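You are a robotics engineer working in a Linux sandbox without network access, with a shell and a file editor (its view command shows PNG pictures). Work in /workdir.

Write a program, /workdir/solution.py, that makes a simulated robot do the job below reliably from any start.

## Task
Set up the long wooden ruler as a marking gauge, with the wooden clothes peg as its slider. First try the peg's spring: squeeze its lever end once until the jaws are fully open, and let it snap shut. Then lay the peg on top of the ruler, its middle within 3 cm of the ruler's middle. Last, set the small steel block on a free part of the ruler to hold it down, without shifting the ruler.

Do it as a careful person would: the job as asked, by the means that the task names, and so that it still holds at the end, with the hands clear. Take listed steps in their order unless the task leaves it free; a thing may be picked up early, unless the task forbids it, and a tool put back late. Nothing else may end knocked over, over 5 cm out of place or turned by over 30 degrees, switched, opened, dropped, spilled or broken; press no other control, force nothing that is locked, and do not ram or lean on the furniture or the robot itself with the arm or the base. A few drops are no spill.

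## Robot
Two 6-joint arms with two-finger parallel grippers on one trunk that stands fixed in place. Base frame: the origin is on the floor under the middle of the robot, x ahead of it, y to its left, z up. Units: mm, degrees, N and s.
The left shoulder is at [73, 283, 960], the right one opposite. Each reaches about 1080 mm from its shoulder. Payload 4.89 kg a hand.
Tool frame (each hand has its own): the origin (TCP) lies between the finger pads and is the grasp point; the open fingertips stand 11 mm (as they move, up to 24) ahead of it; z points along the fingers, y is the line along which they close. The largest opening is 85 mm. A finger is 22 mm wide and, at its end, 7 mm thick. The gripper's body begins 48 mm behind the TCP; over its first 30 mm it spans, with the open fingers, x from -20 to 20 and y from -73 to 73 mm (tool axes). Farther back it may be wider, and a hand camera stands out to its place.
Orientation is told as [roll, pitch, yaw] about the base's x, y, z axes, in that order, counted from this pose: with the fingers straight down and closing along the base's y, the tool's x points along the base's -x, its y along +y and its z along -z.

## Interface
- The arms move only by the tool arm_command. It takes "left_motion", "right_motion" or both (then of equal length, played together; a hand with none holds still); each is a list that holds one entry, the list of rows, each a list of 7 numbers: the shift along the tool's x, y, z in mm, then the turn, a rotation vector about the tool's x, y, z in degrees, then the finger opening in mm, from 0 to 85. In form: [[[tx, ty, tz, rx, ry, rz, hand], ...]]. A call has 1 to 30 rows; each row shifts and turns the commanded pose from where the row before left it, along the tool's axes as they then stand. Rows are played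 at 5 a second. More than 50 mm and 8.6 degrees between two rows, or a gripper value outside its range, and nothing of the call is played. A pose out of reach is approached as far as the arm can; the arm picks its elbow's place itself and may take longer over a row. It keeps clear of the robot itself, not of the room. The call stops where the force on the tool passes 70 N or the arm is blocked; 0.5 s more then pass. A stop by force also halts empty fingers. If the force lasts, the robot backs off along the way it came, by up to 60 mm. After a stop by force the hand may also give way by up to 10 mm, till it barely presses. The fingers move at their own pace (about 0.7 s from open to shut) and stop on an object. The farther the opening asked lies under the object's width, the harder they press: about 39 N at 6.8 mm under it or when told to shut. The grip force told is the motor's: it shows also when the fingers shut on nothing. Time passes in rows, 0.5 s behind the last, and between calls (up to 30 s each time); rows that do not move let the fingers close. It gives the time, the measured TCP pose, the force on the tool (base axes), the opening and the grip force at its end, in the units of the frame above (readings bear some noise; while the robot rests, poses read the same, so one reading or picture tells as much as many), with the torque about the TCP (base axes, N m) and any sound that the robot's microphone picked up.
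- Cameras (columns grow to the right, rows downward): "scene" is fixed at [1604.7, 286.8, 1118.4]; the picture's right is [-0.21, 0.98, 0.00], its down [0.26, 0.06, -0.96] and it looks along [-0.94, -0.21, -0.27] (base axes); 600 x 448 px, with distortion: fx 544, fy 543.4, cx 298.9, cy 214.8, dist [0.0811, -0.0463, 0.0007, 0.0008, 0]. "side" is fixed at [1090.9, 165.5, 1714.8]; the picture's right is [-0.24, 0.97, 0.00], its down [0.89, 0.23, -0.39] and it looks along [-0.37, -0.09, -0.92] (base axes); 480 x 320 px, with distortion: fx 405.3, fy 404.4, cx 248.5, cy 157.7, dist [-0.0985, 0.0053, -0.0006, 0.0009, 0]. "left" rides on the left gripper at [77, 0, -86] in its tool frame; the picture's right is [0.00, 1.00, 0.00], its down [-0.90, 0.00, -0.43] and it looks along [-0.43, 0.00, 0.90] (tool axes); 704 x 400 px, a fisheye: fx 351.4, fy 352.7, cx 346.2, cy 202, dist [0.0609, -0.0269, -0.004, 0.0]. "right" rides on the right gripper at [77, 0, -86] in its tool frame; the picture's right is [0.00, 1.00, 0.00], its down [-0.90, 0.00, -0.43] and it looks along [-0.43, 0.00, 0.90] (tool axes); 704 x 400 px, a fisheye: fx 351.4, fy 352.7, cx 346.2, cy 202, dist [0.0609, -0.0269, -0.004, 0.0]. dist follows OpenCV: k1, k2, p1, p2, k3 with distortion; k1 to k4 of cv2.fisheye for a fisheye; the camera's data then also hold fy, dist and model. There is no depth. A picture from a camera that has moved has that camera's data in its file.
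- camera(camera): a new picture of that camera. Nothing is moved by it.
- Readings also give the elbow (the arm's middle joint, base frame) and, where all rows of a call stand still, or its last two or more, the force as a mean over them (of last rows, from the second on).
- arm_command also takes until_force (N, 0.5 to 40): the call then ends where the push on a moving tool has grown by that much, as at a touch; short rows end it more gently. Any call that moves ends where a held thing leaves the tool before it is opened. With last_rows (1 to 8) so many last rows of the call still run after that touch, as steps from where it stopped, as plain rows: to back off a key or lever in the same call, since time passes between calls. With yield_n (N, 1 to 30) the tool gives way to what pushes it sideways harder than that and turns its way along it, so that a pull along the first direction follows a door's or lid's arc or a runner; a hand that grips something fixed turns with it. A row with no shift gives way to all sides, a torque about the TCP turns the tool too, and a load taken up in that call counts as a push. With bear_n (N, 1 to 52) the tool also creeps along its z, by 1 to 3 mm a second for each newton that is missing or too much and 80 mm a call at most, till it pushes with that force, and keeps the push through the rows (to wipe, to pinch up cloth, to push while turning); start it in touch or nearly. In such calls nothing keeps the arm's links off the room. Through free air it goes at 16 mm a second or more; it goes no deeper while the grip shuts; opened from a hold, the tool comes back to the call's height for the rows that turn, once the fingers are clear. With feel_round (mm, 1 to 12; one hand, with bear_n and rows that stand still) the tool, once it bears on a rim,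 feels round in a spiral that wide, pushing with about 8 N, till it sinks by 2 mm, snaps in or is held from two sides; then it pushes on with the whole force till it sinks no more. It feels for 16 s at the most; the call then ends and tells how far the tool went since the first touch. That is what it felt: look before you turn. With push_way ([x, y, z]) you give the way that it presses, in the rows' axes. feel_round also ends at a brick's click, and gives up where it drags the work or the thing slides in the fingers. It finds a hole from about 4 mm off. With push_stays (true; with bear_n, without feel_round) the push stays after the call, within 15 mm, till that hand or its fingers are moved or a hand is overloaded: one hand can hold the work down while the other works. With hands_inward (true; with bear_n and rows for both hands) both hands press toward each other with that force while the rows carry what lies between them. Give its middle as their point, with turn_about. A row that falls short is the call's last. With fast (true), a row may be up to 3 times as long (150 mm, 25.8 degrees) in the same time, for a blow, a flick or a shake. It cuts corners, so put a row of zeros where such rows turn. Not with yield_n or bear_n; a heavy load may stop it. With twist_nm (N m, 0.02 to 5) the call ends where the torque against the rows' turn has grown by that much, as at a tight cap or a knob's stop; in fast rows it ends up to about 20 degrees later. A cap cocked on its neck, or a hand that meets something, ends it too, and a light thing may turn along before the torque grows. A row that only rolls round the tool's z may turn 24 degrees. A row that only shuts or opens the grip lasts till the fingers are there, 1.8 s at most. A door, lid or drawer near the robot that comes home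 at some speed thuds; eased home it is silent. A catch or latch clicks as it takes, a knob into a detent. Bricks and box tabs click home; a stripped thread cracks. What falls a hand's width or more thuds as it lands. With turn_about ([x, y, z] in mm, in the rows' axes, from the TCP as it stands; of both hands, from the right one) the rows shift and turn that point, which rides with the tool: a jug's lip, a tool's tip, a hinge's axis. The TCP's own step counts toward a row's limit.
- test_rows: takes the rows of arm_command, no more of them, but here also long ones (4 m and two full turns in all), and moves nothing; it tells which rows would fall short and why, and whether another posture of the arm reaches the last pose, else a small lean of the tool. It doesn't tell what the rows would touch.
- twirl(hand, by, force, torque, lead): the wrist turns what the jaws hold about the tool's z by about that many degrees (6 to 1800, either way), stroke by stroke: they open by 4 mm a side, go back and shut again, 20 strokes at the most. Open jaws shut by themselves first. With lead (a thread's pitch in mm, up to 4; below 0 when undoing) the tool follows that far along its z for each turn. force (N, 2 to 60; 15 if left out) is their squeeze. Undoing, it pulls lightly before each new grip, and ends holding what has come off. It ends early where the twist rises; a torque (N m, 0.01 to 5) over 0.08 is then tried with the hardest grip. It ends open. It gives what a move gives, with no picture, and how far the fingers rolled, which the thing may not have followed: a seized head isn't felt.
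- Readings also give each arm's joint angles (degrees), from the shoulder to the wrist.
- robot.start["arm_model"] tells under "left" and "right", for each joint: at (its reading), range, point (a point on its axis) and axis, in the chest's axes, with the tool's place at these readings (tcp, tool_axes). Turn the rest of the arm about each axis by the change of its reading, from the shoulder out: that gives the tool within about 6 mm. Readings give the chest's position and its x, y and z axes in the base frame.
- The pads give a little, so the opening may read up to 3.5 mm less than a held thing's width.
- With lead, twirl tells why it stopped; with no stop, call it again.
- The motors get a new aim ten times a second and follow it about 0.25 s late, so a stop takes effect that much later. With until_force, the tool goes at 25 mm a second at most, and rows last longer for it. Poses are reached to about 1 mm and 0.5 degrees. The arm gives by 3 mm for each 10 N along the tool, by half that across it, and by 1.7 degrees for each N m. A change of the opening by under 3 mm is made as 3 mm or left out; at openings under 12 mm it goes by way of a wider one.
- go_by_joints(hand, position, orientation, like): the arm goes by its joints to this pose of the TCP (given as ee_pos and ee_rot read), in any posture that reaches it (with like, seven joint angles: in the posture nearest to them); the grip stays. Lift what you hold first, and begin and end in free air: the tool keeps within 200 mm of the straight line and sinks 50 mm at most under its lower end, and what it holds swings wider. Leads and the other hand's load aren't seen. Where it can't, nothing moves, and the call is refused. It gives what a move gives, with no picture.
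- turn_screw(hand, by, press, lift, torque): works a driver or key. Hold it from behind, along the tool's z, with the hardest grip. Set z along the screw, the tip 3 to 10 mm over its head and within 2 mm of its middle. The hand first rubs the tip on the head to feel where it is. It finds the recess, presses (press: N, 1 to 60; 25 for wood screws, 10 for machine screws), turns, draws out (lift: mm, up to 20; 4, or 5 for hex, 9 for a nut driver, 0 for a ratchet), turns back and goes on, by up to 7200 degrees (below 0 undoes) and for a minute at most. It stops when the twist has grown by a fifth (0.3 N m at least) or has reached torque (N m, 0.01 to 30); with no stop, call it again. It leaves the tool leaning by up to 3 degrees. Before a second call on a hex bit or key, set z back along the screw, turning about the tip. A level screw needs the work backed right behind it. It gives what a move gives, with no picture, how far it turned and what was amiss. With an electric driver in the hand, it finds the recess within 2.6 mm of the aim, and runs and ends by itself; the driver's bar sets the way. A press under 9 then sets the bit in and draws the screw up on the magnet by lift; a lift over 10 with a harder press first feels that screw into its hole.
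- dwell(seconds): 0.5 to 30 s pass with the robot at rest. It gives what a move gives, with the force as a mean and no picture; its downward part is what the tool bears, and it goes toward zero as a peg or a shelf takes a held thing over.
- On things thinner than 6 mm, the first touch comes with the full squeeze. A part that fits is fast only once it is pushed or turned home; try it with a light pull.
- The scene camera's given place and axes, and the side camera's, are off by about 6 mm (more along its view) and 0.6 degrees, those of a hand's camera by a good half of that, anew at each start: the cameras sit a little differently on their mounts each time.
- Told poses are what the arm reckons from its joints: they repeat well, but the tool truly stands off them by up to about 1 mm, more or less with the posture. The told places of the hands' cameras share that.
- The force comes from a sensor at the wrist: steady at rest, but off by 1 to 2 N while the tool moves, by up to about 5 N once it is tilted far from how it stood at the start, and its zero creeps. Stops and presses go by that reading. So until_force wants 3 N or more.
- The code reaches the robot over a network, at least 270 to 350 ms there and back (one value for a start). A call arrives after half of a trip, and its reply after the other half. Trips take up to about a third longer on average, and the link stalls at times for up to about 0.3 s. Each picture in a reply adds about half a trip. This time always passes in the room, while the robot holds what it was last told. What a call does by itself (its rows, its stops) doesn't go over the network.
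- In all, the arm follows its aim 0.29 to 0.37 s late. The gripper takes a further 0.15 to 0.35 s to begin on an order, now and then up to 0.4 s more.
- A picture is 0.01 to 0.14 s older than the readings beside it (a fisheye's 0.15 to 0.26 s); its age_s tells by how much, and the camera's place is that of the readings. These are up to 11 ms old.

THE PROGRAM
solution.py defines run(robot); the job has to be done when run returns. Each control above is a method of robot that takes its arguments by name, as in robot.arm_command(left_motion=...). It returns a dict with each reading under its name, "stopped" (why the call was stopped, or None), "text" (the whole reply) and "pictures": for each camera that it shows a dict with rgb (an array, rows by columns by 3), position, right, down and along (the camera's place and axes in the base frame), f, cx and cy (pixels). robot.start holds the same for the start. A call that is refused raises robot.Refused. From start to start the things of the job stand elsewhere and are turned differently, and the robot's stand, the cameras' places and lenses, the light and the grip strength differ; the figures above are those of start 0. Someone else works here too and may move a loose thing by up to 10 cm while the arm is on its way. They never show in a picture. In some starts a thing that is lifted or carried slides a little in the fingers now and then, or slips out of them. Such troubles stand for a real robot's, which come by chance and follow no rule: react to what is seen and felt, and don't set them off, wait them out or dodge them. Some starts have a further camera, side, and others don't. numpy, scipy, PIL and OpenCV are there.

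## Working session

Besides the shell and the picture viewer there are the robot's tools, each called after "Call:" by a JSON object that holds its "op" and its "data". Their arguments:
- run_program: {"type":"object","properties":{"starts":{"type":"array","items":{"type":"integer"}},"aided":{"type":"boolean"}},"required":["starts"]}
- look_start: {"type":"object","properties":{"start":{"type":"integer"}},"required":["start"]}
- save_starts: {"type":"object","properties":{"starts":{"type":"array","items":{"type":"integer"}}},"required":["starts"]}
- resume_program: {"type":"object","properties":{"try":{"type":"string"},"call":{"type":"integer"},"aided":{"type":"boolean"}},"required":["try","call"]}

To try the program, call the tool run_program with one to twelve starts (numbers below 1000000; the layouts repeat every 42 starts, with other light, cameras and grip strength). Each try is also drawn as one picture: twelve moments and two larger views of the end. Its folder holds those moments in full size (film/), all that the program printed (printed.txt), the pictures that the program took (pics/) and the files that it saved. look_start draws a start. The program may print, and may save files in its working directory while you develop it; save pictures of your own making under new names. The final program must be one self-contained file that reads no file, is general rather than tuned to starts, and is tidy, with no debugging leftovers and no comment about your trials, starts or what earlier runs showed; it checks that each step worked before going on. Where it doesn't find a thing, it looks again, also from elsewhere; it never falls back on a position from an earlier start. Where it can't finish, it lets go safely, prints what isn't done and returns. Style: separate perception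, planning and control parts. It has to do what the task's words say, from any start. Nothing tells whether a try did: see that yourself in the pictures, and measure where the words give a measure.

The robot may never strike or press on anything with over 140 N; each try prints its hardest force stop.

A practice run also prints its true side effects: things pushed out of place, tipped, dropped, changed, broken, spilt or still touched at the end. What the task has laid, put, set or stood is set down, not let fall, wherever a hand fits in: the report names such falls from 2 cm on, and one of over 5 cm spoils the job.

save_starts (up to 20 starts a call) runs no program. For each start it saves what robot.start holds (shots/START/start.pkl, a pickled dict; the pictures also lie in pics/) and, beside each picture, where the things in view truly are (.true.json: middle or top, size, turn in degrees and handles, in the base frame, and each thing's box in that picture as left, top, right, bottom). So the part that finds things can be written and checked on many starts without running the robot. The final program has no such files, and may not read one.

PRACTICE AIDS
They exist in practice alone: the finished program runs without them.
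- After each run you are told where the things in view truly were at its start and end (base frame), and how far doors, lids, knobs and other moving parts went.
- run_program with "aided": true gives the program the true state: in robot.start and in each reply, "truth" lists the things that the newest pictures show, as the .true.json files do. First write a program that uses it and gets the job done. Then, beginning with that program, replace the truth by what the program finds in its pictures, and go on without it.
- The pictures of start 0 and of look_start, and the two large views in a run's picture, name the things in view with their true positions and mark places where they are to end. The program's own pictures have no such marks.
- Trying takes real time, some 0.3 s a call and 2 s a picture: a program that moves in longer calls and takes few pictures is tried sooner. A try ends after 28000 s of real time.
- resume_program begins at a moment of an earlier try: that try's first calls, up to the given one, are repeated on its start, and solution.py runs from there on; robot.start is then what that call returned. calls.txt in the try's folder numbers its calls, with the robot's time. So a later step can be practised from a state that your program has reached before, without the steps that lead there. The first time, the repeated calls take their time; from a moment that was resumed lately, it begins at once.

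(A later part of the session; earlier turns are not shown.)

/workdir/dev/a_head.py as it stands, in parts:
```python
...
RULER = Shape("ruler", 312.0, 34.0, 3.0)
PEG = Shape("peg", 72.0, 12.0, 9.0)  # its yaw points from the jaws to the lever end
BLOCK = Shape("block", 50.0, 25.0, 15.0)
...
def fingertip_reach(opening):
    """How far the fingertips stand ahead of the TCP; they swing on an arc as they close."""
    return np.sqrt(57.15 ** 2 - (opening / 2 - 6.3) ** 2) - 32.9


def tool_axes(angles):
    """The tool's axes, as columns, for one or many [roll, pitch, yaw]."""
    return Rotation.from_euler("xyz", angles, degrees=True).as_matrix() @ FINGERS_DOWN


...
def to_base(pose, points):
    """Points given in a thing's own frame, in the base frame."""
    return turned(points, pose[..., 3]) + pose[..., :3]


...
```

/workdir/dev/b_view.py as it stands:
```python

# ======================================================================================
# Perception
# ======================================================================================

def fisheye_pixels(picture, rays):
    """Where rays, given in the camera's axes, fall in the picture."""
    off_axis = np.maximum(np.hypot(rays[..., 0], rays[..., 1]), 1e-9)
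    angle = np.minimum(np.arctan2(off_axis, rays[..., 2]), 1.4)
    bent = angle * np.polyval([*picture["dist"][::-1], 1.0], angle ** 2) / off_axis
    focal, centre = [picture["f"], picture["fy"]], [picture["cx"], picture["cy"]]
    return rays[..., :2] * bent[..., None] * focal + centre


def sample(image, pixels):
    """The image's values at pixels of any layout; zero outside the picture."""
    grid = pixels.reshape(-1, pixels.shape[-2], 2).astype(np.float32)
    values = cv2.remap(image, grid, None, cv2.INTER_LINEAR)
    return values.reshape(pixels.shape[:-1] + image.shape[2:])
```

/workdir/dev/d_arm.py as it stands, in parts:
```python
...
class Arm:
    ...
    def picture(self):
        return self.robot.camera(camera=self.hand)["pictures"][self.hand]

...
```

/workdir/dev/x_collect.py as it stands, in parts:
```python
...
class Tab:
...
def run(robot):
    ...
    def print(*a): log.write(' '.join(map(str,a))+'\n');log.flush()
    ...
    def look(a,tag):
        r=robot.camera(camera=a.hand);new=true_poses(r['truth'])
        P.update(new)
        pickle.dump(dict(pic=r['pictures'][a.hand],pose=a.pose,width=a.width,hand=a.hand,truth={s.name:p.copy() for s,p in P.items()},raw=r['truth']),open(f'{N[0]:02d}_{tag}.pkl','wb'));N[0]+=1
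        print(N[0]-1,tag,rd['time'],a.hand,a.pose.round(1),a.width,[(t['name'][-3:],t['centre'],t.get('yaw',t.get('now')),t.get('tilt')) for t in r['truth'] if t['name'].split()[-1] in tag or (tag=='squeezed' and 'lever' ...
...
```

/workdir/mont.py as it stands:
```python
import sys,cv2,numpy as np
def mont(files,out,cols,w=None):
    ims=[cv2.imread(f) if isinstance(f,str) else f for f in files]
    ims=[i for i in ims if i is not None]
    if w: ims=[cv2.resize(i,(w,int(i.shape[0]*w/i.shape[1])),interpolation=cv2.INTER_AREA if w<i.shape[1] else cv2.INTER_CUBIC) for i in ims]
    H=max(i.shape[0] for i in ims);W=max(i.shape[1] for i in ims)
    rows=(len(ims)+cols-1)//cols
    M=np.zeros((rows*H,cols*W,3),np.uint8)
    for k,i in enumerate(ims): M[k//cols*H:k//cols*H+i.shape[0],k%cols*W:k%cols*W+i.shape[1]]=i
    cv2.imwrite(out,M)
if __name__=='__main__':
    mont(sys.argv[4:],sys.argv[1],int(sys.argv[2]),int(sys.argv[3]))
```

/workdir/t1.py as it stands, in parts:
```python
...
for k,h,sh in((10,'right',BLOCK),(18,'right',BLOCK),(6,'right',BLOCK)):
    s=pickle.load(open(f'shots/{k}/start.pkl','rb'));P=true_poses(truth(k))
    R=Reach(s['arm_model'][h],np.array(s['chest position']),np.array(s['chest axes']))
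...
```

Call:
{"op": "run_program", "data": {"starts": [3,7,20,21,25,26,28,29,32,39,40,22], "aided": true}}

```text
start 3: the program ran to its end; ended at 166 s after 69 calls; force stops 0; side effects: none; picture: runs/008_start3/film.png
truly, at the start (base frame, mm): clothes peg lever middle [667.0, -57.0, 764.0], turned to -0.0 degrees (shut 0.0, open 14.0); clothes peg middle [661.0, -53.0, 764.0], turned -90.0 degrees; ruler middle [793.0, 424.0, 761.0], turned -100.0 degrees; steel block middle [751.0, 192.0, 767.0], turned -27.0 degrees; paste glass middle [1007.0, 399.0, 788.0], turned -90.0 degrees; rudder middle [1005.0, 297.0, 761.0], turned -88.0 degrees
truly, at the end (base frame, mm): clothes peg lever middle [796.0, 420.0, 767.0], turned to -0.0 degrees (shut 0.0, open 14.0); clothes peg middle [790.0, 424.0, 767.0], turned -100.0 degrees; ruler middle [793.0, 424.0, 761.0], turned -100.0 degrees; steel block middle [778.0, 335.0, 770.0], turned -10.0 degrees; tissue scrap middle [1005.0, 109.0, 780.0], its own corners [[978.0, 96.0, 793.0], [1030.0, 113.0, 801.0], [1029.0, 127.0, 768.0], [979.0, 111.0, 761.0]], 41% lying open; wheel on a stick middle [1007.0, 108.0, 776.0], turned 17.0 degrees; wheel middle [1006.0, 153.0, 761.0], turned -70.0 degrees; tissue scrap middle [1014.0, 146.0, 762.0], its own corners [[1003.0, 182.0, 762.0], [974.0, 149.0, 761.0], [1031.0, 112.0, 760.0], [1050.0, 142.0, 761.0]], 100% lying open; rudder middle [1005.0, 297.0, 761.0], turned -88.0 degrees; tissue square middle [1011.0, 289.0, 761.0], its own corners [[974.0, 332.0, 760.0], [975.0, 247.0, 760.0], [1049.0, 250.0, 760.0], [1046.0, 327.0, 760.0]], 100% lying open; cocktail stick middle [1017.0, 79.0, 769.0], turned 17.0 degrees; paste glass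 middle [1007.0, 399.0, 788.0], turned -90.0 degrees
truly, parts that move: clothes peg lever turns from 0 (shut) to 14 (open) degrees: -0 at the start, -0 to 14.1 on the way, -0 at the end; water mister trigger turns from 0 (shut) to 20 (open) degrees: -0 at the start, -0 to -0 on the way, -0 at the end; dial turns from 0 (shut) to 355 (open) degrees: 0 at the start, 0 to 0 on the way, 0 at the end

start 7: the program ran to its end; ended at 206 s after 85 calls; force stops 0; side effects: none; picture: runs/008_start7/film.png
truly, at the start (base frame, mm): clothes peg lever middle [962.0, -116.0, 764.0], turned to -0.0 degrees (shut 0.0, open 14.0); clothes peg middle [956.0, -112.0, 764.0], turned -90.0 degrees; ruler middle [808.0, 10.0, 761.0], turned -19.0 degrees; steel block middle [793.0, -112.0, 767.0], turned -40.0 degrees
truly, at the end (base frame, mm): clothes peg lever middle [813.0, 12.0, 767.0], turned to -0.0 degrees (shut 0.0, open 14.0); clothes peg middle [807.0, 7.0, 767.0], turned -19.0 degrees; ruler middle [808.0, 10.0, 761.0], turned -19.0 degrees; steel block middle [893.0, -19.0, 770.0], turned -109.0 degrees; paste glass middle [1057.0, 299.0, 788.0], turned -90.0 degrees; rudder middle [1055.0, 197.0, 761.0], turned -88.0 degrees; tissue square middle [1061.0, 189.0, 761.0], its own corners [[1024.0, 232.0, 760.0], [1025.0, 147.0, 760.0], [1099.0, 150.0, 760.0], [1096.0, 227.0, 760.0]], 100% lying open; wheel middle [1056.0, 53.0, 761.0], turned -70.0 degrees
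truly, parts that move: clothes peg lever turns from 0 (shut) to 14 (open) degrees: -0 at the start, -0 to 14.1 on the way, -0 at the end; water mister trigger turns from 0 (shut) to 20 (open) degrees: -0 at the start, -0 to -0 on the way, -0 at the end

start 20: the program ran to its end; ended at 244 s after 105 calls; force stops 0; side effects: none; picture: runs/008_start20/film.png
truly, at the start (base frame, mm): clothes peg lever middle [967.0, -196.0, 764.0], turned to -0.0 degrees (shut 0.0, open 14.0); clothes peg middle [961.0, -192.0, 764.0], turned -90.0 degrees; ruler middle [820.0, 98.0, 761.0], turned 8.0 degrees; steel block middle [1010.0, -75.0, 767.0], turned 23.0 degrees; rudder middle [1055.0, 247.0, 761.0], turned -88.0 degrees; tissue square middle [1061.0, 239.0, 761.0], its own corners [[1024.0, 282.0, 760.0], [1025.0, 197.0, 760.0], [1099.0, 200.0, 760.0], [1096.0, 277.0, 760.0]], 100% lying open; wheel middle [1056.0, 103.0, 761.0], turned -70.0 degrees; tissue scrap middle [1055.0, 59.0, 780.0], its own corners [[1028.0, 46.0, 793.0], [1080.0, 63.0, 801.0], [1079.0, 77.0, 768.0], [1029.0, 61.0, 761.0]], 41% lying open; wheel on a stick middle [1057.0, 58.0, 776.0], turned 17.0 degrees; paste glass middle [1057.0, 349.0, 788.0], turned -90.0 degrees; tissue scrap middle [1064.0, 96.0, 762.0], its own corners [[1053.0, 132.0, 762.0], [1024.0, 99.0, 761.0], [1081.0, 62.0, 760.0], [1100.0, 92.0, 761.0]], 100% lying open
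truly, at the end (base frame, mm): clothes peg lever middle [823.0, 102.0, 767.0], turned to -0.0 degrees (shut 0.0, open 14.0); clothes peg middle [821.0, 95.0, 767.0], turned 8.0 degrees; ruler middle [820.0, 98.0, 761.0], turned 8.0 degrees; steel block middle [909.0, 110.0, 770.0], turned 98.0 degrees; rudder middle [1055.0, 247.0, 761.0], turned -88.0 degrees; tissue square middle [1061.0, 239.0, 761.0], its own corners [[1024.0, 282.0, 760.0], [1025.0, 197.0, 760.0], [1099.0, 200.0, 760.0], [1096.0, 277.0, 760.0]], 100% lying open; tissue scrap middle [1055.0, 59.0, 780.0], its own corners [[1028.0, 46.0, 793.0], [1080.0, 63.0, 801.0], [1079.0, 77.0, 768.0], [1029.0, 61.0, 761.0]], 41% lying open; wheel middle [1056.0, 103.0, 761.0], turned -70.0 degrees; paste glass middle [1057.0, 349.0, 788.0], turned -90.0 degrees; wheel on a stick middle [1057.0, 58.0, 776.0], turned 17.0 degrees; tissue scrap middle [1064.0, 96.0, 762.0], its own corners [[1053.0, 132.0, 762.0], [1024.0, 99.0, 761.0], [1081.0, 62.0, 760.0], [1100.0, 92.0, 761.0]], 100% lying open
truly, parts that move: clothes peg lever turns from 0 (shut) to 14 (open) degrees: -0 at the start, -0 to 14.1 on the way, -0 at the end; water mister trigger turns from 0 (shut) to 20 (open) degrees: -0 at the start, -0 to -0 on the way, -0 at the end; dial turns from 0 (shut) to 355 (open) degrees: 0 at the start, 0 to 0 on the way, 0 at the end

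start 21: the program ran to its end; ended at 257 s after 106 calls; force stops 0; side effects: none; picture: runs/008_start21/film.png
truly, at the start (base frame, mm): clothes peg lever middle [1019.0, -225.0, 764.0], turned to -0.0 degrees (shut 0.0, open 14.0); clothes peg middle [1013.0, -221.0, 764.0], turned -90.0 degrees; ruler middle [841.0, 369.0, 761.0], turned 45.0 degrees; steel block middle [1022.0, -87.0, 767.0], turned -49.0 degrees
truly, at the end (base frame, mm): clothes peg lever middle [841.0, 364.0, 767.0], turned to -0.0 degrees (shut 0.0, open 14.0); clothes peg middle [839.0, 371.0, 767.0], turned -135.0 degrees; ruler middle [841.0, 369.0, 761.0], turned 45.0 degrees; steel block middle [904.0, 432.0, 770.0], turned -45.0 degrees; rudder middle [1055.0, 247.0, 761.0], turned -88.0 degrees; tissue square middle [1061.0, 239.0, 761.0], its own corners [[1024.0, 282.0, 760.0], [1025.0, 197.0, 760.0], [1099.0, 200.0, 760.0], [1096.0, 277.0, 760.0]], 100% lying open; tissue scrap middle [1055.0, 59.0, 780.0], its own corners [[1028.0, 46.0, 793.0], [1080.0, 63.0, 801.0], [1079.0, 77.0, 768.0], [1029.0, 61.0, 761.0]], 41% lying open; wheel middle [1056.0, 103.0, 761.0], turned -70.0 degrees; paste glass middle [1057.0, 349.0, 788.0], turned -90.0 degrees; wheel on a stick middle [1057.0, 58.0, 776.0], turned 17.0 degrees; tissue scrap middle [1064.0, 96.0, 762.0], its own corners [[1053.0, 132.0, 762.0], [1024.0, 99.0, 761.0], [1081.0, 62.0, 760.0], [1100.0, 92.0, 761.0]], 100% lying open
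truly, parts that move: clothes peg lever turns from 0 (shut) to 14 (open) degrees: -0 at the start, -0 to 14.1 on the way, -0 at the end; water mister trigger turns from 0 (shut) to 20 (open) degrees: -0 at the start, -0 to -0 on the way, -0 at the end; dial turns from 0 (shut) to 355 (open) degrees: 0 at the start, 0 to 0 on the way, 0 at the end

start 25: the program ran to its end; ended at 196 s after 89 calls; force stops 0; side effects: none; picture: runs/008_start25/film.png
truly, at the start (base frame, mm): clothes peg lever middle [843.0, -343.0, 764.0], turned to -0.0 degrees (shut 0.0, open 14.0); clothes peg middle [837.0, -339.0, 764.0], turned -90.0 degrees; ruler middle [817.0, 168.0, 761.0], turned -112.0 degrees; steel block middle [948.0, -58.0, 767.0], turned -50.0 degrees
truly, at the end (base frame, mm): clothes peg lever middle [818.0, 164.0, 767.0], turned to -0.0 degrees (shut 0.0, open 14.0); clothes peg middle [814.0, 169.0, 767.0], turned -112.0 degrees; ruler middle [817.0, 168.0, 761.0], turned -112.0 degrees; steel block middle [851.0, 251.0, 770.0], turned -22.0 degrees; rudder middle [1055.0, 247.0, 761.0], turned -88.0 degrees; tissue square middle [1061.0, 239.0, 761.0], its own corners [[1024.0, 282.0, 760.0], [1025.0, 197.0, 760.0], [1099.0, 200.0, 760.0], [1096.0, 277.0, 760.0]], 100% lying open; tissue scrap middle [1055.0, 59.0, 780.0], its own corners [[1028.0, 46.0, 793.0], [1080.0, 63.0, 801.0], [1079.0, 77.0, 768.0], [1029.0, 61.0, 761.0]], 41% lying open; wheel middle [1056.0, 103.0, 761.0], turned -70.0 degrees; paste glass middle [1057.0, 349.0, 788.0], turned -90.0 degrees; wheel on a stick middle [1057.0, 58.0, 776.0], turned 17.0 degrees; tissue scrap middle [1064.0, 96.0, 762.0], its own corners [[1053.0, 132.0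, 762.0], [1024.0, 99.0, 761.0], [1081.0, 62.0, 760.0], [1100.0, 92.0, 761.0]], 100% lying open
truly, parts that move: clothes peg lever turns from 0 (shut) to 14 (open) degrees: -0 at the start, -0 to 14 on the way, -0 at the end; water mister trigger turns from 0 (shut) to 20 (open) degrees: -0 at the start, -0 to -0 on the way, -0 at the end

start 26: the program ran to its end; ended at 159 s after 69 calls; force stops 0; side effects: none; picture: runs/008_start26/film.png
truly, at the start (base frame, mm): clothes peg lever middle [911.0, 102.0, 764.0], turned to -0.0 degrees (shut 0.0, open 14.0); clothes peg middle [905.0, 106.0, 764.0], turned -90.0 degrees; ruler middle [818.0, 403.0, 761.0], turned 85.0 degrees; steel block middle [835.0, 90.0, 767.0], turned 37.0 degrees; wing frame middle [1030.0, -170.0, 762.0], turned -86.0 degrees
truly, at the end (base frame, mm): clothes peg lever middle [821.0, 399.0, 767.0], turned to -0.0 degrees (shut 0.0, open 14.0); clothes peg middle [815.0, 403.0, 767.0], turned -95.0 degrees; ruler middle [818.0, 403.0, 761.0], turned 85.0 degrees; steel block middle [810.0, 314.0, 770.0], turned -5.0 degrees; tissue scrap middle [1005.0, 109.0, 780.0], its own corners [[978.0, 96.0, 793.0], [1030.0, 113.0, 801.0], [1029.0, 127.0, 768.0], [979.0, 111.0, 761.0]], 41% lying open; wheel on a stick middle [1007.0, 108.0, 776.0], turned 17.0 degrees; wheel middle [1006.0, 153.0, 761.0], turned -70.0 degrees; tissue scrap middle [1014.0, 146.0, 762.0], its own corners [[1003.0, 182.0, 762.0], [974.0, 149.0, 761.0], [1031.0, 112.0, 760.0], [1050.0, 142.0, 761.0]], 100% lying open; rudder middle [1005.0, 297.0, 761.0], turned -88.0 degrees; tissue square middle [1011.0, 289.0, 761.0], its own corners [[974.0, 332.0, 760.0], [975.0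, 247.0, 760.0], [1049.0, 250.0, 760.0], [1046.0, 327.0, 760.0]], 100% lying open; cocktail stick middle [1017.0, 79.0, 769.0], turned 17.0 degrees; paste glass middle [1007.0, 399.0, 788.0], turned -90.0 degrees
truly, parts that move: clothes peg lever turns from 0 (shut) to 14 (open) degrees: -0 at the start, -0 to 14 on the way, -0 at the end; water mister trigger turns from 0 (shut) to 20 (open) degrees: -0 at the start, -0 to -0 on the way, -0 at the end; dial turns from 0 (shut) to 355 (open) degrees: 0 at the start, 0 to 0 on the way, 0 at the end

start 28: the program ran to its end; ended at 228 s after 96 calls; force stops 0; side effects: none; picture: runs/008_start28/film.png
truly, at the start (base frame, mm): clothes peg lever middle [749.0, 97.0, 764.0], turned to -0.0 degrees (shut 0.0, open 14.0); clothes peg middle [743.0, 101.0, 764.0], turned -90.0 degrees; ruler middle [768.0, 349.0, 761.0], turned -106.0 degrees; steel block middle [933.0, -84.0, 767.0], turned 84.0 degrees; wing frame middle [1030.0, -220.0, 762.0], turned -86.0 degrees; wing tissue middle [1020.0, -425.0, 760.0], its own corners [[988.0, -335.0, 760.0], [978.0, -510.0, 760.0], [1052.0, -514.0, 760.0], [1062.0, -339.0, 760.0]], 100% lying open
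truly, at the end (base frame, mm): clothes peg lever middle [770.0, 345.0, 767.0], turned to -0.0 degrees (shut 0.0, open 14.0); clothes peg middle [765.0, 350.0, 767.0], turned -107.0 degrees; ruler middle [768.0, 349.0, 761.0], turned -106.0 degrees; steel block middle [793.0, 435.0, 770.0], turned 164.0 degrees; rudder middle [1005.0, 247.0, 761.0], turned -88.0 degrees; tissue square middle [1011.0, 239.0, 761.0], its own corners [[974.0, 282.0, 760.0], [975.0, 197.0, 760.0], [1049.0, 200.0, 760.0], [1046.0, 277.0, 760.0]], 100% lying open; tissue scrap middle [1005.0, 59.0, 780.0], its own corners [[978.0, 46.0, 793.0], [1030.0, 63.0, 801.0], [1029.0, 77.0, 768.0], [979.0, 61.0, 761.0]], 41% lying open; wheel middle [1006.0, 103.0, 761.0], turned -70.0 degrees; paste glass middle [1007.0, 349.0, 788.0], turned -90.0 degrees; wheel on a stick middle [1007.0, 58.0, 776.0], turned 17.0 degrees; tissue scrap middle [1014.0, 96.0, 762.0], its own corners [[1003.0, 132.0, 762.0], [974.0, 99.0, 761.0], [1031.0, 62.0, 760.0], [1050.0, 92.0, 761.0]], 100% lying open; cocktail stick middle [1017.0, 29.0, 769.0], turned 17.0 degrees
truly, parts that move: clothes peg lever turns from 0 (shut) to 14 (open) degrees: -0 at the start, -0 to 14.1 on the way, -0 at the end; dial turns from 0 (shut) to 355 (open) degrees: 0 at the start, 0 to 0 on the way, 0 at the end; water mister trigger turns from 0 (shut) to 20 (open) degrees: -0 at the start, -0 to -0 on the way, -0 at the end

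start 29: the program ran to its end; ended at 176 s after 82 calls; force stops 0; side effects: none; picture: runs/008_start29/film.png
truly, at the start (base frame, mm): clothes peg lever middle [972.0, -112.0, 764.0], turned to -0.0 degrees (shut 0.0, open 14.0); clothes peg middle [966.0, -108.0, 764.0], turned -90.0 degrees; ruler middle [744.0, 67.0, 761.0], turned 82.0 degrees; steel block middle [911.0, 62.0, 767.0], turned 0.0 degrees
truly, at the end (base frame, mm): clothes peg lever middle [747.0, 62.0, 767.0], turned to -0.0 degrees (shut 0.0, open 14.0); clothes peg middle [741.0, 67.0, 767.0], turned -98.0 degrees; ruler middle [744.0, 67.0, 761.0], turned 82.0 degrees; steel block middle [756.0, 155.0, 770.0], turned -8.0 degrees; paste glass middle [1057.0, 299.0, 788.0], turned -90.0 degrees; rudder middle [1055.0, 197.0, 761.0], turned -88.0 degrees; tissue square middle [1061.0, 189.0, 761.0], its own corners [[1024.0, 232.0, 760.0], [1025.0, 147.0, 760.0], [1099.0, 150.0, 760.0], [1096.0, 227.0, 760.0]], 100% lying open; wheel middle [1056.0, 53.0, 761.0], turned -70.0 degrees; tissue scrap middle [1055.0, 9.0, 780.0], its own corners [[1028.0, -4.0, 793.0], [1080.0, 13.0, 801.0], [1079.0, 27.0, 768.0], [1029.0, 11.0, 761.0]], 41% lying open
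truly, parts that move: clothes peg lever turns from 0 (shut) to 14 (open) degrees: -0 at the start, -0 to 14.1 on the way, -0 at the end; water mister trigger turns from 0 (shut) to 20 (open) degrees: -0 at the start, -0 to -0 on the way, -0 at the end

start 32: the program ran to its end; ended at 193 s after 75 calls; force stops 0; side effects: none; picture: runs/008_start32/film.png
truly, at the start (base frame, mm): clothes peg lever middle [781.0, -305.0, 764.0], turned to -0.0 degrees (shut 0.0, open 14.0); clothes peg middle [775.0, -301.0, 764.0], turned -90.0 degrees; ruler middle [795.0, 114.0, 761.0], turned 84.0 degrees; steel block middle [1012.0, 137.0, 767.0], turned 72.0 degrees
truly, at the end (base frame, mm): clothes peg lever middle [799.0, 110.0, 767.0], turned to -0.0 degrees (shut 0.0, open 14.0); clothes peg middle [793.0, 115.0, 767.0], turned -96.0 degrees; ruler middle [795.0, 114.0, 761.0], turned 84.0 degrees; steel block middle [804.0, 203.0, 770.0], turned -6.0 degrees
truly, parts that move: clothes peg lever turns from 0 (shut) to 14 (open) degrees: -0 at the start, -0 to 14 on the way, -0 at the end; water mister trigger turns from 0 (shut) to 20 (open) degrees: -0 at the start, -0 to -0 on the way, -0 at the end

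start 39: the program ran to its end; ended at 156 s after 68 calls; force stops 0; side effects: none; picture: runs/008_start39/film.png
truly, at the start (base frame, mm): clothes peg lever middle [908.0, 82.0, 764.0], turned to -0.0 degrees (shut 0.0, open 14.0); clothes peg middle [902.0, 86.0, 764.0], turned -90.0 degrees; ruler middle [866.0, 315.0, 761.0], turned -38.0 degrees; steel block middle [1012.0, 13.0, 767.0], turned -108.0 degrees
truly, at the end (base frame, mm): clothes peg lever middle [870.0, 316.0, 767.0], turned to -0.0 degrees (shut 0.0, open 14.0); clothes peg middle [864.0, 313.0, 767.0], turned -38.0 degrees; ruler middle [866.0, 315.0, 761.0], turned -38.0 degrees; steel block middle [936.0, 261.0, 770.0], turned -128.0 degrees
truly, parts that move: clothes peg lever turns from 0 (shut) to 14 (open) degrees: -0 at the start, -0 to 14 on the way, -0 at the end; water mister trigger turns from 0 (shut) to 20 (open) degrees: -0 at the start, -0 to -0 on the way, -0 at the end

start 40: the program ran to its end; ended at 208 s after 93 calls; force stops 0; side effects: none; picture: runs/008_start40/film.png
truly, at the start (base frame, mm): clothes peg lever middle [984.0, 9.0, 764.0], turned to -0.0 degrees (shut 0.0, open 14.0); clothes peg middle [978.0, 13.0, 764.0], turned -90.0 degrees; ruler middle [825.0, 299.0, 761.0], turned -142.0 degrees; steel block middle [915.0, 94.0, 767.0], turned -53.0 degrees
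truly, at the end (base frame, mm): clothes peg lever middle [824.0, 294.0, 767.0], turned to -0.0 degrees (shut 0.0, open 14.0); clothes peg middle [823.0, 301.0, 767.0], turned -142.0 degrees; ruler middle [825.0, 299.0, 761.0], turned -142.0 degrees; steel block middle [895.0, 354.0, 770.0], turned -52.0 degrees; rudder middle [1055.0, 248.0, 761.0], turned -88.0 degrees; tissue square middle [1061.0, 239.0, 761.0], its own corners [[1024.0, 282.0, 760.0], [1025.0, 197.0, 760.0], [1099.0, 200.0, 760.0], [1096.0, 277.0, 760.0]], 100% lying open; tissue scrap middle [1055.0, 59.0, 780.0], its own corners [[1028.0, 46.0, 793.0], [1080.0, 63.0, 801.0], [1079.0, 77.0, 768.0], [1029.0, 61.0, 761.0]], 41% lying open; wheel middle [1056.0, 103.0, 761.0], turned -70.0 degrees; paste glass middle [1057.0, 349.0, 788.0], turned -90.0 degrees; wheel on a stick middle [1057.0, 58.0, 776.0], turned 17.0 degrees; tissue scrap middle [1064.0, 96.0, 762.0], its own corners [[1053.0, 132.0, 762.0], [1024.0, 99.0, 761.0], [1081.0, 62.0, 760.0], [1100.0, 92.0, 761.0]], 100% lying open
truly, parts that move: clothes peg lever turns from 0 (shut) to 14 (open) degrees: -0 at the start, -0 to 14.1 on the way, -0 at the end; water mister trigger turns from 0 (shut) to 20 (open) degrees: -0 at the start, -0 to -0 on the way, -0 at the end

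start 22: the program ran to its end; ended at 162 s after 68 calls; force stops 0; side effects: none; picture: runs/008_start22/film.png
truly, at the start (base frame, mm): clothes peg lever middle [895.0, 14.0, 764.0], turned to -0.0 degrees (shut 0.0, open 14.0); clothes peg middle [889.0, 18.0, 764.0], turned -90.0 degrees; ruler middle [871.0, 370.0, 761.0], turned -103.0 degrees; steel block middle [852.0, -115.0, 767.0], turned -173.0 degrees
truly, at the end (base frame, mm): clothes peg lever middle [873.0, 365.0, 767.0], turned to -0.0 degrees (shut 0.0, open 14.0); clothes peg middle [868.0, 370.0, 767.0], turned -103.0 degrees; ruler middle [871.0, 370.0, 761.0], turned -103.0 degrees; steel block middle [851.0, 282.0, 770.0], turned 167.0 degrees; tissue scrap middle [1005.0, 109.0, 780.0], its own corners [[978.0, 96.0, 793.0], [1030.0, 113.0, 801.0], [1029.0, 127.0, 768.0], [979.0, 111.0, 761.0]], 41% lying open; wheel on a stick middle [1007.0, 108.0, 776.0], turned 17.0 degrees; wheel middle [1006.0, 153.0, 761.0], turned -70.0 degrees; tissue scrap middle [1014.0, 146.0, 762.0], its own corners [[1003.0, 182.0, 762.0], [974.0, 149.0, 761.0], [1031.0, 112.0, 760.0], [1050.0, 142.0, 761.0]], 100% lying open; rudder middle [1005.0, 297.0, 761.0], turned -88.0 degrees; tissue square middle [1011.0, 289.0, 761.0], its own corners [[974.0, 332.0, 760.0], [975.0, 247.0, 760.0], [1049.0, 250.0, 760.0], [1046.0, 327.0, 760.0]], 100% lying open; cocktail stick middle [1017.0, 79.0, 769.0], turned 17.0 degrees; paste glass middle [1007.0, 399.0, 788.0], turned -90.0 degrees
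truly, parts that move: clothes peg lever turns from 0 (shut) to 14 (open) degrees: -0 at the start, -0 to 14 on the way, -0 at the end; water mister trigger turns from 0 (shut) to 20 (open) degrees: -0 at the start, -0 to -0 on the way, -0 at the end; dial turns from 0 (shut) to 355 (open) degrees: 0 at the start, 0 to 0 on the way, 0 at the end
```

```bash
cd /workdir; grep -E "STOP|MOVED|NO PLAN|False$" runs/008_*/log.txt | cut -c10-190; grep -h "gf" runs/008_*/log.txt | tr '\n' ' '; grep -h " put " runs/008_*/log.txt | awk -F']' '{n=split($1,a," ");printf "%s ",a[n]}'; python3 - <<'E'
import pickle,glob,cv2
from mont import mont
ims=[]
for k in (20,21,25,28,32,39):
  for pat in ('hover_block','low_block'):
    f=sorted(glob.glob(f'runs/008_start{k}/*{pat}.pkl'))[0]
    im=pickle.load(open(f,'rb'))['pic']['rgb'][:,:,::-1];ims.append(im[60:360,196:496].copy())
for k in (7,26,29):
  for pat in ('hover_peg','low_peg'):
    f=sorted(glob.glob(f'runs/008_start{k}/*{pat}.pkl'))[0]
    im=pickle.load(open(f,'rb'))['pic']['rgb'][:,:,::-1];ims.append(im[20:320,196:496].copy())
for k,pat in ((7,'over_peg'),(7,'after_peg'),(32,'after_peg'),(26,'after_peg'),(26,'over_block'),(26,'after_block')):
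    f=sorted(glob.glob(f'runs/008_start{k}/*{pat}.pkl'))[-1]
    im=pickle.load(open(f,'rb'))['pic']['rgb'][:,:,::-1];ims.append(im[0:400,146:546].copy())
mont(ims,'v/a.png',6,260)
E
```

```text
start25/log.txt:   MOVED low [ 840. -339.  760.   90.] [ 837.89777748 -252.77645714  760.           75.        ]
start28/log.txt:   STOP/MISS stopped in row 4 (right hand): the held thing left the tool; the commanded pose is now the measured one [-0.3 -0.1  0.2  0.   0.   0. ]
start28/log.txt:   STOP/MISS stopped in row 13 (right hand): the held thing left the tool; the commanded pose is now the measured one [-24.8  43.1  -1.2   0.1   0.1   4.4]
start32/log.txt:   STOP/MISS None [ 2.  -1.9 -2.9  0.4 -0.1  0.3]
start32/log.txt:   MOVED low [1012.  137.  760.  162.] [1004.  200.  760.  159.]
start40/log.txt:   MOVED low [981.  13. 760.  90.] [972.92311019  74.32514684 760.          77.        ]
start7/log.txt:   STOP/MISS None [-3.5  1.1 -3.   0.4  0.  -0.5]
   gf 35.5    gf 41.0    gf 23.9    gf 25.5    gf 23.2    gf 42.7    gf 44.0    gf 43.5    gf 22.1    gf 25.6    gf 45.0    gf 35.0 -0.1 -0.1 -0.3 0.5 0.1 -0.3 0.7 -0.1 -0.9 -0.2 -0.5 0.1 -0.3 0.2 0.7 4.8 1.6 0.5 -0. -0.1 -0.3 -0.2 -0.3 -0.4 -0.3 -0.6 -0. 0.5 0.1 -0.4 -0.4 -0.6 
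```

View /workdir/v/a.png

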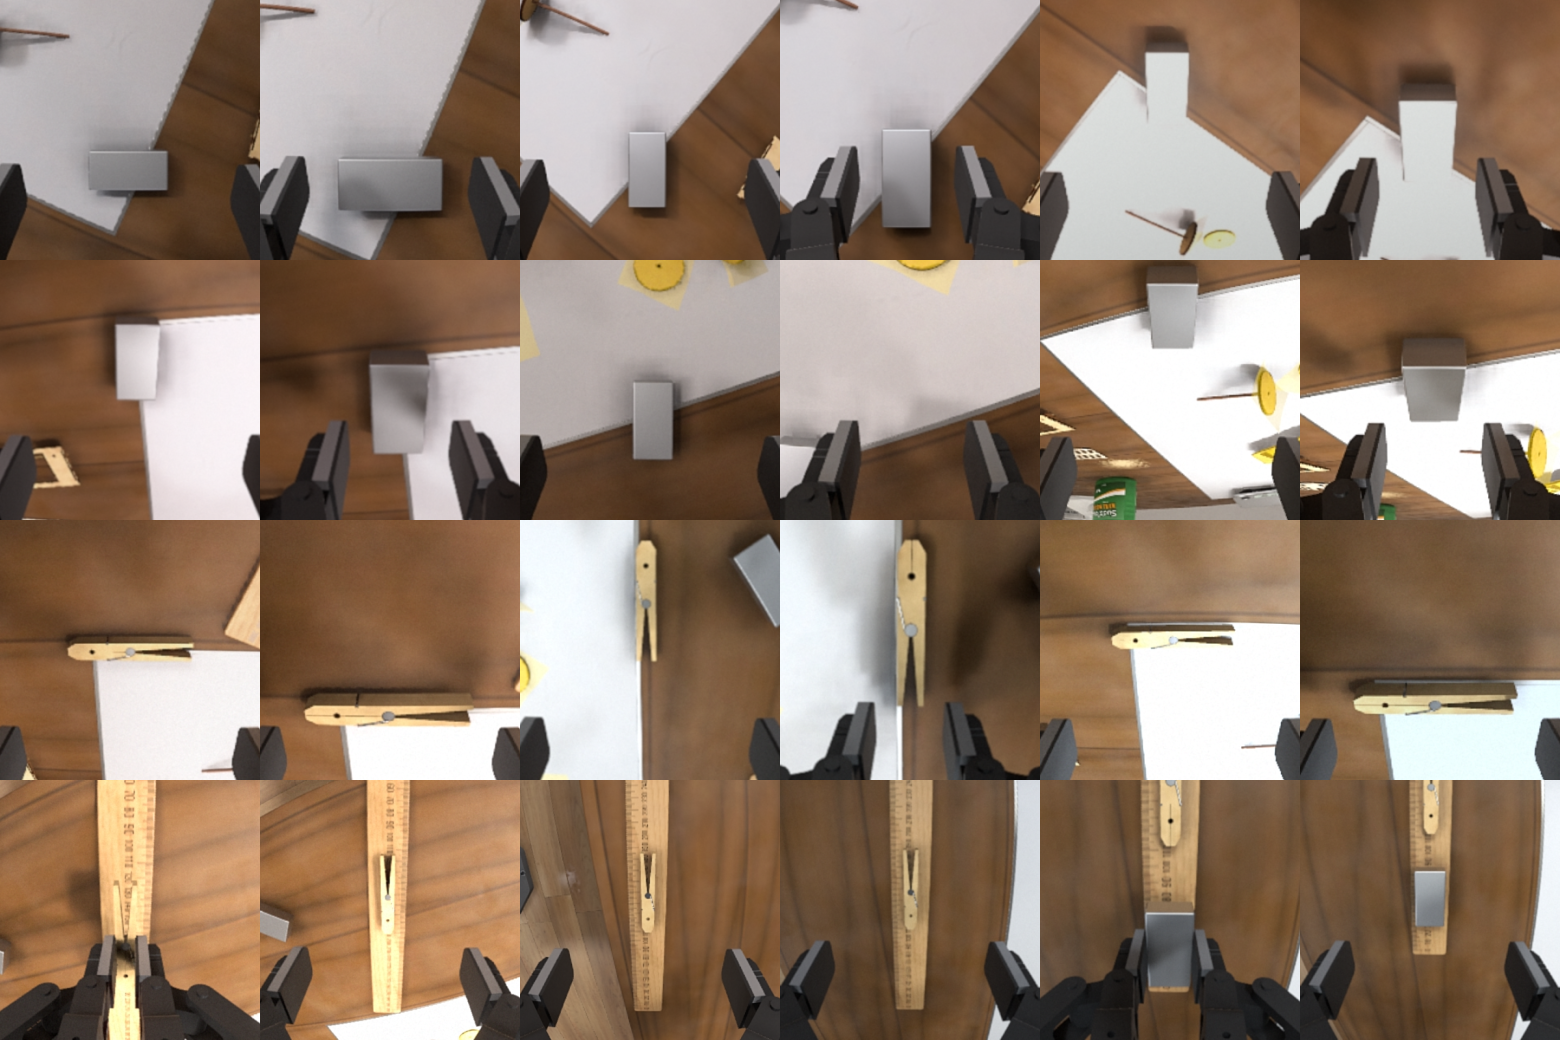

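```bash
cd /workdir; cat > t3.py <<'E'
import pickle,glob,sys
exec(open('dev/a_head.py').read()+open('dev/b_view.py').read())
from mont import mont
ims=[]
for f in ['runs/008_start3/00_survey.pkl','runs/008_start26/03_survey.pkl',glob.glob('runs/008_start26/*low_peg.pkl')[0]]:
    d=pickle.load(open(f,'rb'));p=d['pic'];R=tool_axes(d['pose'][3:]);w=d['width'];t=fingertip_reach(w)
    im=cv2.resize((255*(p['rgb'][:,:,::-1]/255.)**.6).astype(np.uint8),None,fx=2.2,fy=2.2,interpolation=cv2.INTER_CUBIC)
    P=np.array([[x,s*(w/2+y),t-z] for s in(-1,1) for x,y in((11,0),(11,7),(-11,0)) for z in(0,37.5)])@R.T+d['pose'][:3]
    for u in fisheye_pixels(p,(P-p['position'])@np.array([p['right'],p['down'],p['along']]).T): cv2.circle(im,tuple(int(v) for v in (u+.5)*2.2),2,(0,255,0),-1)
    ims.append(im[520:])
mont(ims,'v/a.png',1)
E
python3 t3.py
```

```text
(no output)
```

View /workdir/v/a.png

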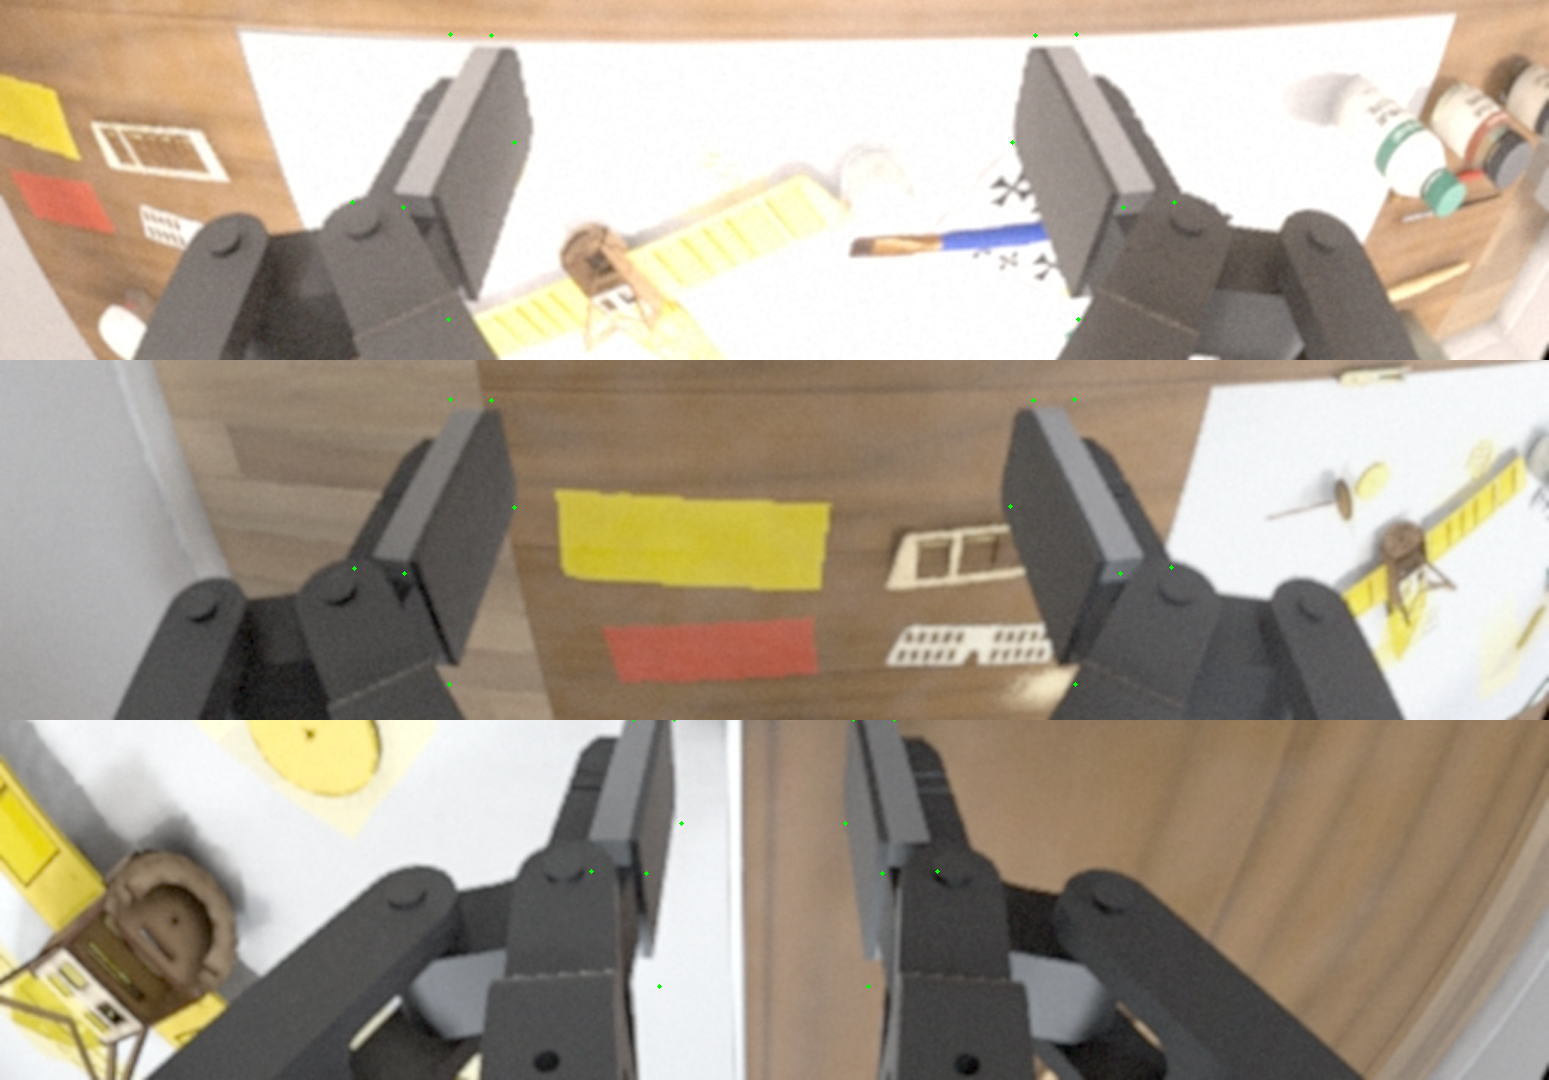

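```bash
cd /workdir; cat >> dev/b_view.py <<'E'

def edge_field(tones, blur, faint):
    """Edge directions at twice their angle, of length 1 on any edge well above `faint`."""
    smooth = cv2.GaussianBlur(tones, (0, 0), blur)
    across = cv2.Sobel(smooth, cv2.CV_32F, 1, 0, scale=1 / 8)
    down = cv2.Sobel(smooth, cv2.CV_32F, 0, 1, scale=1 / 8)
    strongest = cv2.dilate((across ** 2 + down ** 2).sum(-1), np.ones((3, 3)))
    doubled = np.dstack([(down ** 2 - across ** 2).sum(-1), (-2 * across * down).sum(-1)])
    return doubled / (strongest + faint ** 2)[..., None]


def doubled_direction(steps):
    angle = 2 * np.arctan2(steps[..., 1], steps[..., 0])
    return np.stack([np.cos(angle), np.sin(angle)], axis=-1)


def strokes(lines, spacing):
    """Lines through given corners, cut into short strokes: [stroke, its two ends, xyz]."""
    pieces = []
    for corners in lines:
        for start, end in zip(np.array(corners, float), np.array(corners[1:], float)):
            points = np.linspace(start, end, max(round(np.linalg.norm(end - start) / spacing), 1) + 1)
            pieces.append(np.stack([points[:-1], points[1:]], axis=1))
    return np.concatenate(pieces)


def tones_of(rgb):
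    """Logarithmic brightness, redness and yellowness: only the first changes in a shadow."""
    red, green, blue = np.moveaxis(np.log(rgb.astype(np.float32) + 12.0), -1, 0)
    return np.dstack([(red + green + blue) / 3, red - green, green - blue])

E
cat > t4.py <<'E'
import pickle,glob,sys
exec(open('dev/a_head.py').read()+open('dev/b_view.py').read())
D=[]
for d in sorted(glob.glob('shots/*')):
    s=pickle.load(open(d+'/start.pkl','rb'))
    for h in('left','right'):
        p=s['pictures'][h];D.append((p,edge_field(tones_of(p['rgb']),1.0,0.02)))
A0=np.array([[0,1,0],[-.9026,0,-.4304],[-.4304,0,.9026]]);C0=np.array([76.85,0,-86.2])
def model(g):
    a,a2,b,t,c,L=g;z=fingertip_reach(85)-c;out=[]
    for s in(-1,1):
        y0=s*(42.5+b);y1=s*(42.5+b+t)
        for p,q,n in(([a,y0,z],[a,y1,z],8),([a,y0,z-L],[a,y1,z-L],6),([a,y0,z],[a,y0,z-L],12),([a,y1,z],[a,y1,z-L],12),([a,y0,z],[-a2,y0,z],10),([-a2,y0,z],[-a2,y0,z-L],12)):
            p=np.array(p);q=np.array(q);P=np.linspace(p+(q-p)*.15,q+(p-q)*.15,n+1);out.append(np.stack([P[:-1],P[1:]],1))
    return np.concatenate(out)
def score(d,M,x):
    A=Rotation.from_rotvec(x[3:],degrees=True).as_matrix()@A0
    px=fisheye_pixels(d[0],(M-C0)@A.T-x[:3]);return (sample(d[1],px.mean(-2))*doubled_direction(px[:,1]-px[:,0])).sum(-1).mean()
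def fit(d,M):
    G=np.stack(np.meshgrid(*[np.arange(-10,10.1,.5)]*2,np.arange(-12,12.1,1.),indexing='ij'),-1).reshape(-1,3)
    r=(M-C0)@A0.T;px0=fisheye_pixels(d[0],r);dd=doubled_direction(px0[:,1]-px0[:,0])[::3]
    S=np.concatenate([(sample(d[1],fisheye_pixels(d[0],r.mean(1)[::3]-g[:,None]))*dd).sum(-1).mean(-1) for g in np.array_split(G,4)])
    return np.r_[G[S.argmax()],0,0,0]
def ref(d,M,x):
    return optimize.minimize(lambda x:-score(d,M,x)+.004*((x[3:]/.35)**2).sum(),x,method='Nelder-Mead',options=dict(initial_simplex=x+np.vstack([np.zeros(6),np.diag([.4,.4,.8,.2,.2,.3])]),xatol=.03,fatol=1e-4)).x
g=np.array([10.,10,0,5,1.5,32]);X=[fit(d,model(g)) for d in D]
for it in range(7):
    M=model(g);X=[ref(d,M,x) for d,x in zip(D,X)];S=[score(d,M,x) for d,x in zip(D,X)]
    print(g.round(2),np.mean(S).round(3),np.min(S).round(3),'mean tool',(np.mean(X,0)[:3]@A0).round(2),np.std(X,0).round(2))
    m=np.mean(X,0)[:3]@A0;m[1]=0;g+=[-m[0],m[0],0,0,m[2],0];X=[x-np.r_[A0@m,0,0,0] for x in X]
    def f(g):
        M=model(g);return -np.mean([score(d,M,x) for d,x in zip(D,X)])
    g=optimize.minimize(f,g,method='Nelder-Mead',options=dict(initial_simplex=g+np.vstack([np.zeros(6),np.eye(6)*.6]),xatol=.03,fatol=1e-4)).x
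print(np.abs(X).max(0))
E
time python3 t4.py
```

```text
[10.  10.   0.   5.   1.5 32. ] 0.484 0.393 mean tool [-4.11  0.17  3.31] [2.06 2.58 4.22 0.17 0.06 0.18]
[13.89  9.97  0.15  5.03  4.3  32.4 ] 0.649 0.357 mean tool [0.03 0.17 0.09] [2.04 2.62 4.19 0.2  0.09 0.2 ]
[13.86  9.98  0.14  5.06  4.3  32.56] 0.654 0.38 mean tool [-0.    0.18  0.02] [2.02 2.61 4.15 0.21 0.09 0.21]
[13.88  9.92  0.12  5.06  4.32 32.64] 0.656 0.397 mean tool [-0.02  0.18 -0.  ] [2.   2.58 4.15 0.2  0.1  0.23]
[13.9   9.91  0.12  5.06  4.31 32.64] 0.658 0.397 mean tool [-0.01  0.17  0.01] [1.99 2.56 4.14 0.21 0.1  0.25]
[13.91  9.9   0.12  5.06  4.33 32.64] 0.658 0.397 mean tool [-0.    0.17  0.  ] [1.99 2.56 4.14 0.2  0.1  0.24]
[13.91  9.89  0.12  5.06  4.33 32.64] 0.659 0.397 mean tool [-0.    0.17 -0.  ] [1.99 2.56 4.14 0.2  0.1  0.24]
[5.27029519 7.33482383 8.72577572 0.81627299 0.31423222 1.2326731 ]
real	0m46.389s
user	0m44.561s
sys	0m2.689s
```

```bash
cd /workdir; cat >> dev/b_view.py <<'E'

def climb(score, start, steps):
    """The nearest peak of a score, and its height."""
    simplex = start + np.vstack([np.zeros(len(steps)), np.diag(steps)])
    found = optimize.minimize(lambda x: -score(x), start, method="Nelder-Mead",
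                              options=dict(initial_simplex=simplex, xatol=0.03, fatol=1e-4))
    return found.x, -found.fun


def lattice(*axes):
    return np.stack(np.meshgrid(*axes, indexing="ij"), axis=-1)


class View:
    """A hand camera's picture. `mount` is the camera's shift and turn from its told place."""

    def __init__(self, picture, tool_pose, opening, mount=(0.0,) * 6):
        self.picture, self.tool_pose, self.opening = picture, tool_pose, opening
        told_axes = np.array([picture["right"], picture["down"], picture["along"]])
        self.position = picture["position"] + mount[:3] @ told_axes
        self.axes = Rotation.from_rotvec(mount[3:], degrees=True).as_matrix() @ told_axes
        self.tones = tones_of(picture["rgb"])
        self.edges = edge_field(self.tones, blur=1.0, faint=0.018)
        self.clear = self._past_the_fingers()

    def pixels(self, points):
        return fisheye_pixels(self.picture, (points - self.position) @ self.axes.T)

    def from_tool(self, points):
        return np.asarray(points) @ tool_axes(self.tool_pose[3:]).T + self.tool_pose[:3]

    def _past_the_fingers(self):
        """1 where the picture shows the room, 0 where it shows the gripper."""
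        clear = np.ones(self.tones.shape[:2], np.float32)
        pad, tip = self.opening / 2, fingertip_reach(self.opening)
        finger = [(12, pad - 1, tip + 1), (12, pad + 8, tip + 1), (9, pad + 15, tip - 2),
                  (12, pad - 1, tip - 38), (9, pad + 15, tip - 38)]
        knuckle = [(18, pad - 1, tip - 36), (18, pad + 34, tip - 37), (20, 75, -56), (20, 12, -56)]
        for part in (finger, knuckle):
            for side in (-1, 1):
                corners = [[face * x, side * y, z] for x, y, z in part for face in (-1, 1)]
                hull = cv2.convexHull(self.pixels(self.from_tool(corners)).astype(np.int32))
                cv2.fillConvexPoly(clear, hull, 0.0)
        return clear


def find_mount(views):
    """A camera's true shift and turn on its hand, from where it sees the fully open pads."""
    front, back, inner, outer, tip, root = 13.9, -9.9, 42.6, 47.7, 7.0, -25.6
    pads = strokes([[(x, side * y, z) for x, y, z in line] for side in (-1, 1) for line in (
        [(front, inner, tip), (front, outer, tip), (front, outer, root), (front, inner, root),
         (front, inner, tip), (back, inner, tip), (back, inner, root)],
        [(front, inner, tip), (front, outer, tip)] * 2)], spacing=2.5)
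    view = views[0]
    rays = (view.from_tool(pads) - view.position) @ view.axes.T
    edges = np.mean([other.edges for other in views], axis=0)

    def score(shift, turn):
        turn = Rotation.from_rotvec(turn, degrees=True).as_matrix()
        ends = fisheye_pixels(view.picture, (rays - shift[..., None, None, :]) @ turn.T)
        wanted = doubled_direction(ends[..., 1, :] - ends[..., 0, :])
        return (sample(edges, ends.mean(-2)) * wanted).sum(-1).mean(-1)

    sideways = np.arange(-10.0, 10.1, 0.6)
    shifts = lattice(np.arange(-14.0, 14.1, 1.4), sideways, sideways)[..., ::-1]
    best = np.argmax([score(layer, np.zeros(3)) for layer in shifts])
    return climb(lambda x: score(x[:3], x[3:]) - 0.04 * (x[3:] ** 2).sum(),
                 np.append(shifts.reshape(-1, 3)[best], np.zeros(3)),
                 [0.4, 0.4, 0.8, 0.2, 0.2, 0.3])[0]

E
cat > data.py <<'E'
import pickle,glob,os,sys
exec(open('dev/a_head.py').read()+open('dev/b_view.py').read()+(open('dev/b_things.py').read() if os.path.exists('dev/b_things.py') else ''))
from mont import mont
np.set_printoptions(suppress=True,linewidth=170)
SH={'peg':PEG,'ruler':RULER,'block':BLOCK}
RUNS=sorted(r for r in glob.glob('runs/*') if os.path.exists(r+'/00_survey.pkl'))
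def load(f): return pickle.load(open(f,'rb'))
def mounts(r):
    c='cache/'+os.path.basename(r)+'.pkl'
    if not os.path.exists(c):
        D=[load(f) for f in sorted(glob.glob(r+'/*survey.pkl')+glob.glob(r+'/*far.pkl'))]
        pickle.dump({h:find_mount([View(d['pic'],d['pose'],85.) for d in D if d['hand']==h]) for h in('left','right')},open(c,'wb'))
    return load(c)
def view(f):
    d=load(f);v=View(d['pic'],d['pose'],d['width'],mounts(os.path.dirname(f))[d['hand']]);v.d=d;v.f=f;return v
E
mkdir -p cache; cat > t5.py <<'E'
from data import *
acc=[];ims=[]
for r in RUNS:
    f=sorted(glob.glob(r+'/*shut_peg.pkl'))[0];v=view(f);p=v.d['truth']['peg']
    g=to_base(p,lattice(np.arange(-42,42,.2),np.arange(-10,10,.2),[9.])[:,:,0])
    im=sample(v.picture['rgb'],v.pixels(g))[:,:,::-1].copy();im[[30,210,390]]=255;im[::4,[20,50,80]]=255;ims.append(im)
mont(ims,'v/a.png',15)
ims=[]
for f in ['runs/008_start3/00_survey.pkl',glob.glob('runs/008_start26/*low_peg.pkl')[0],glob.glob('runs/008_start26/*squeezed.pkl')[0]]:
    v=view(f);im=v.picture['rgb'][:,:,::-1].copy();im[...,0]=np.where(v.clear>0,im[...,0],160);ims.append(im[200:])
mont(ims,'v/b.png',3,500);cv2.imwrite('v/a.png',np.vstack([cv2.imread('v/a.png'),cv2.imread('v/b.png')]))
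E
time python3 t5.py
```

```text
real	0m35.033s
user	0m32.891s
sys	0m2.846s
```

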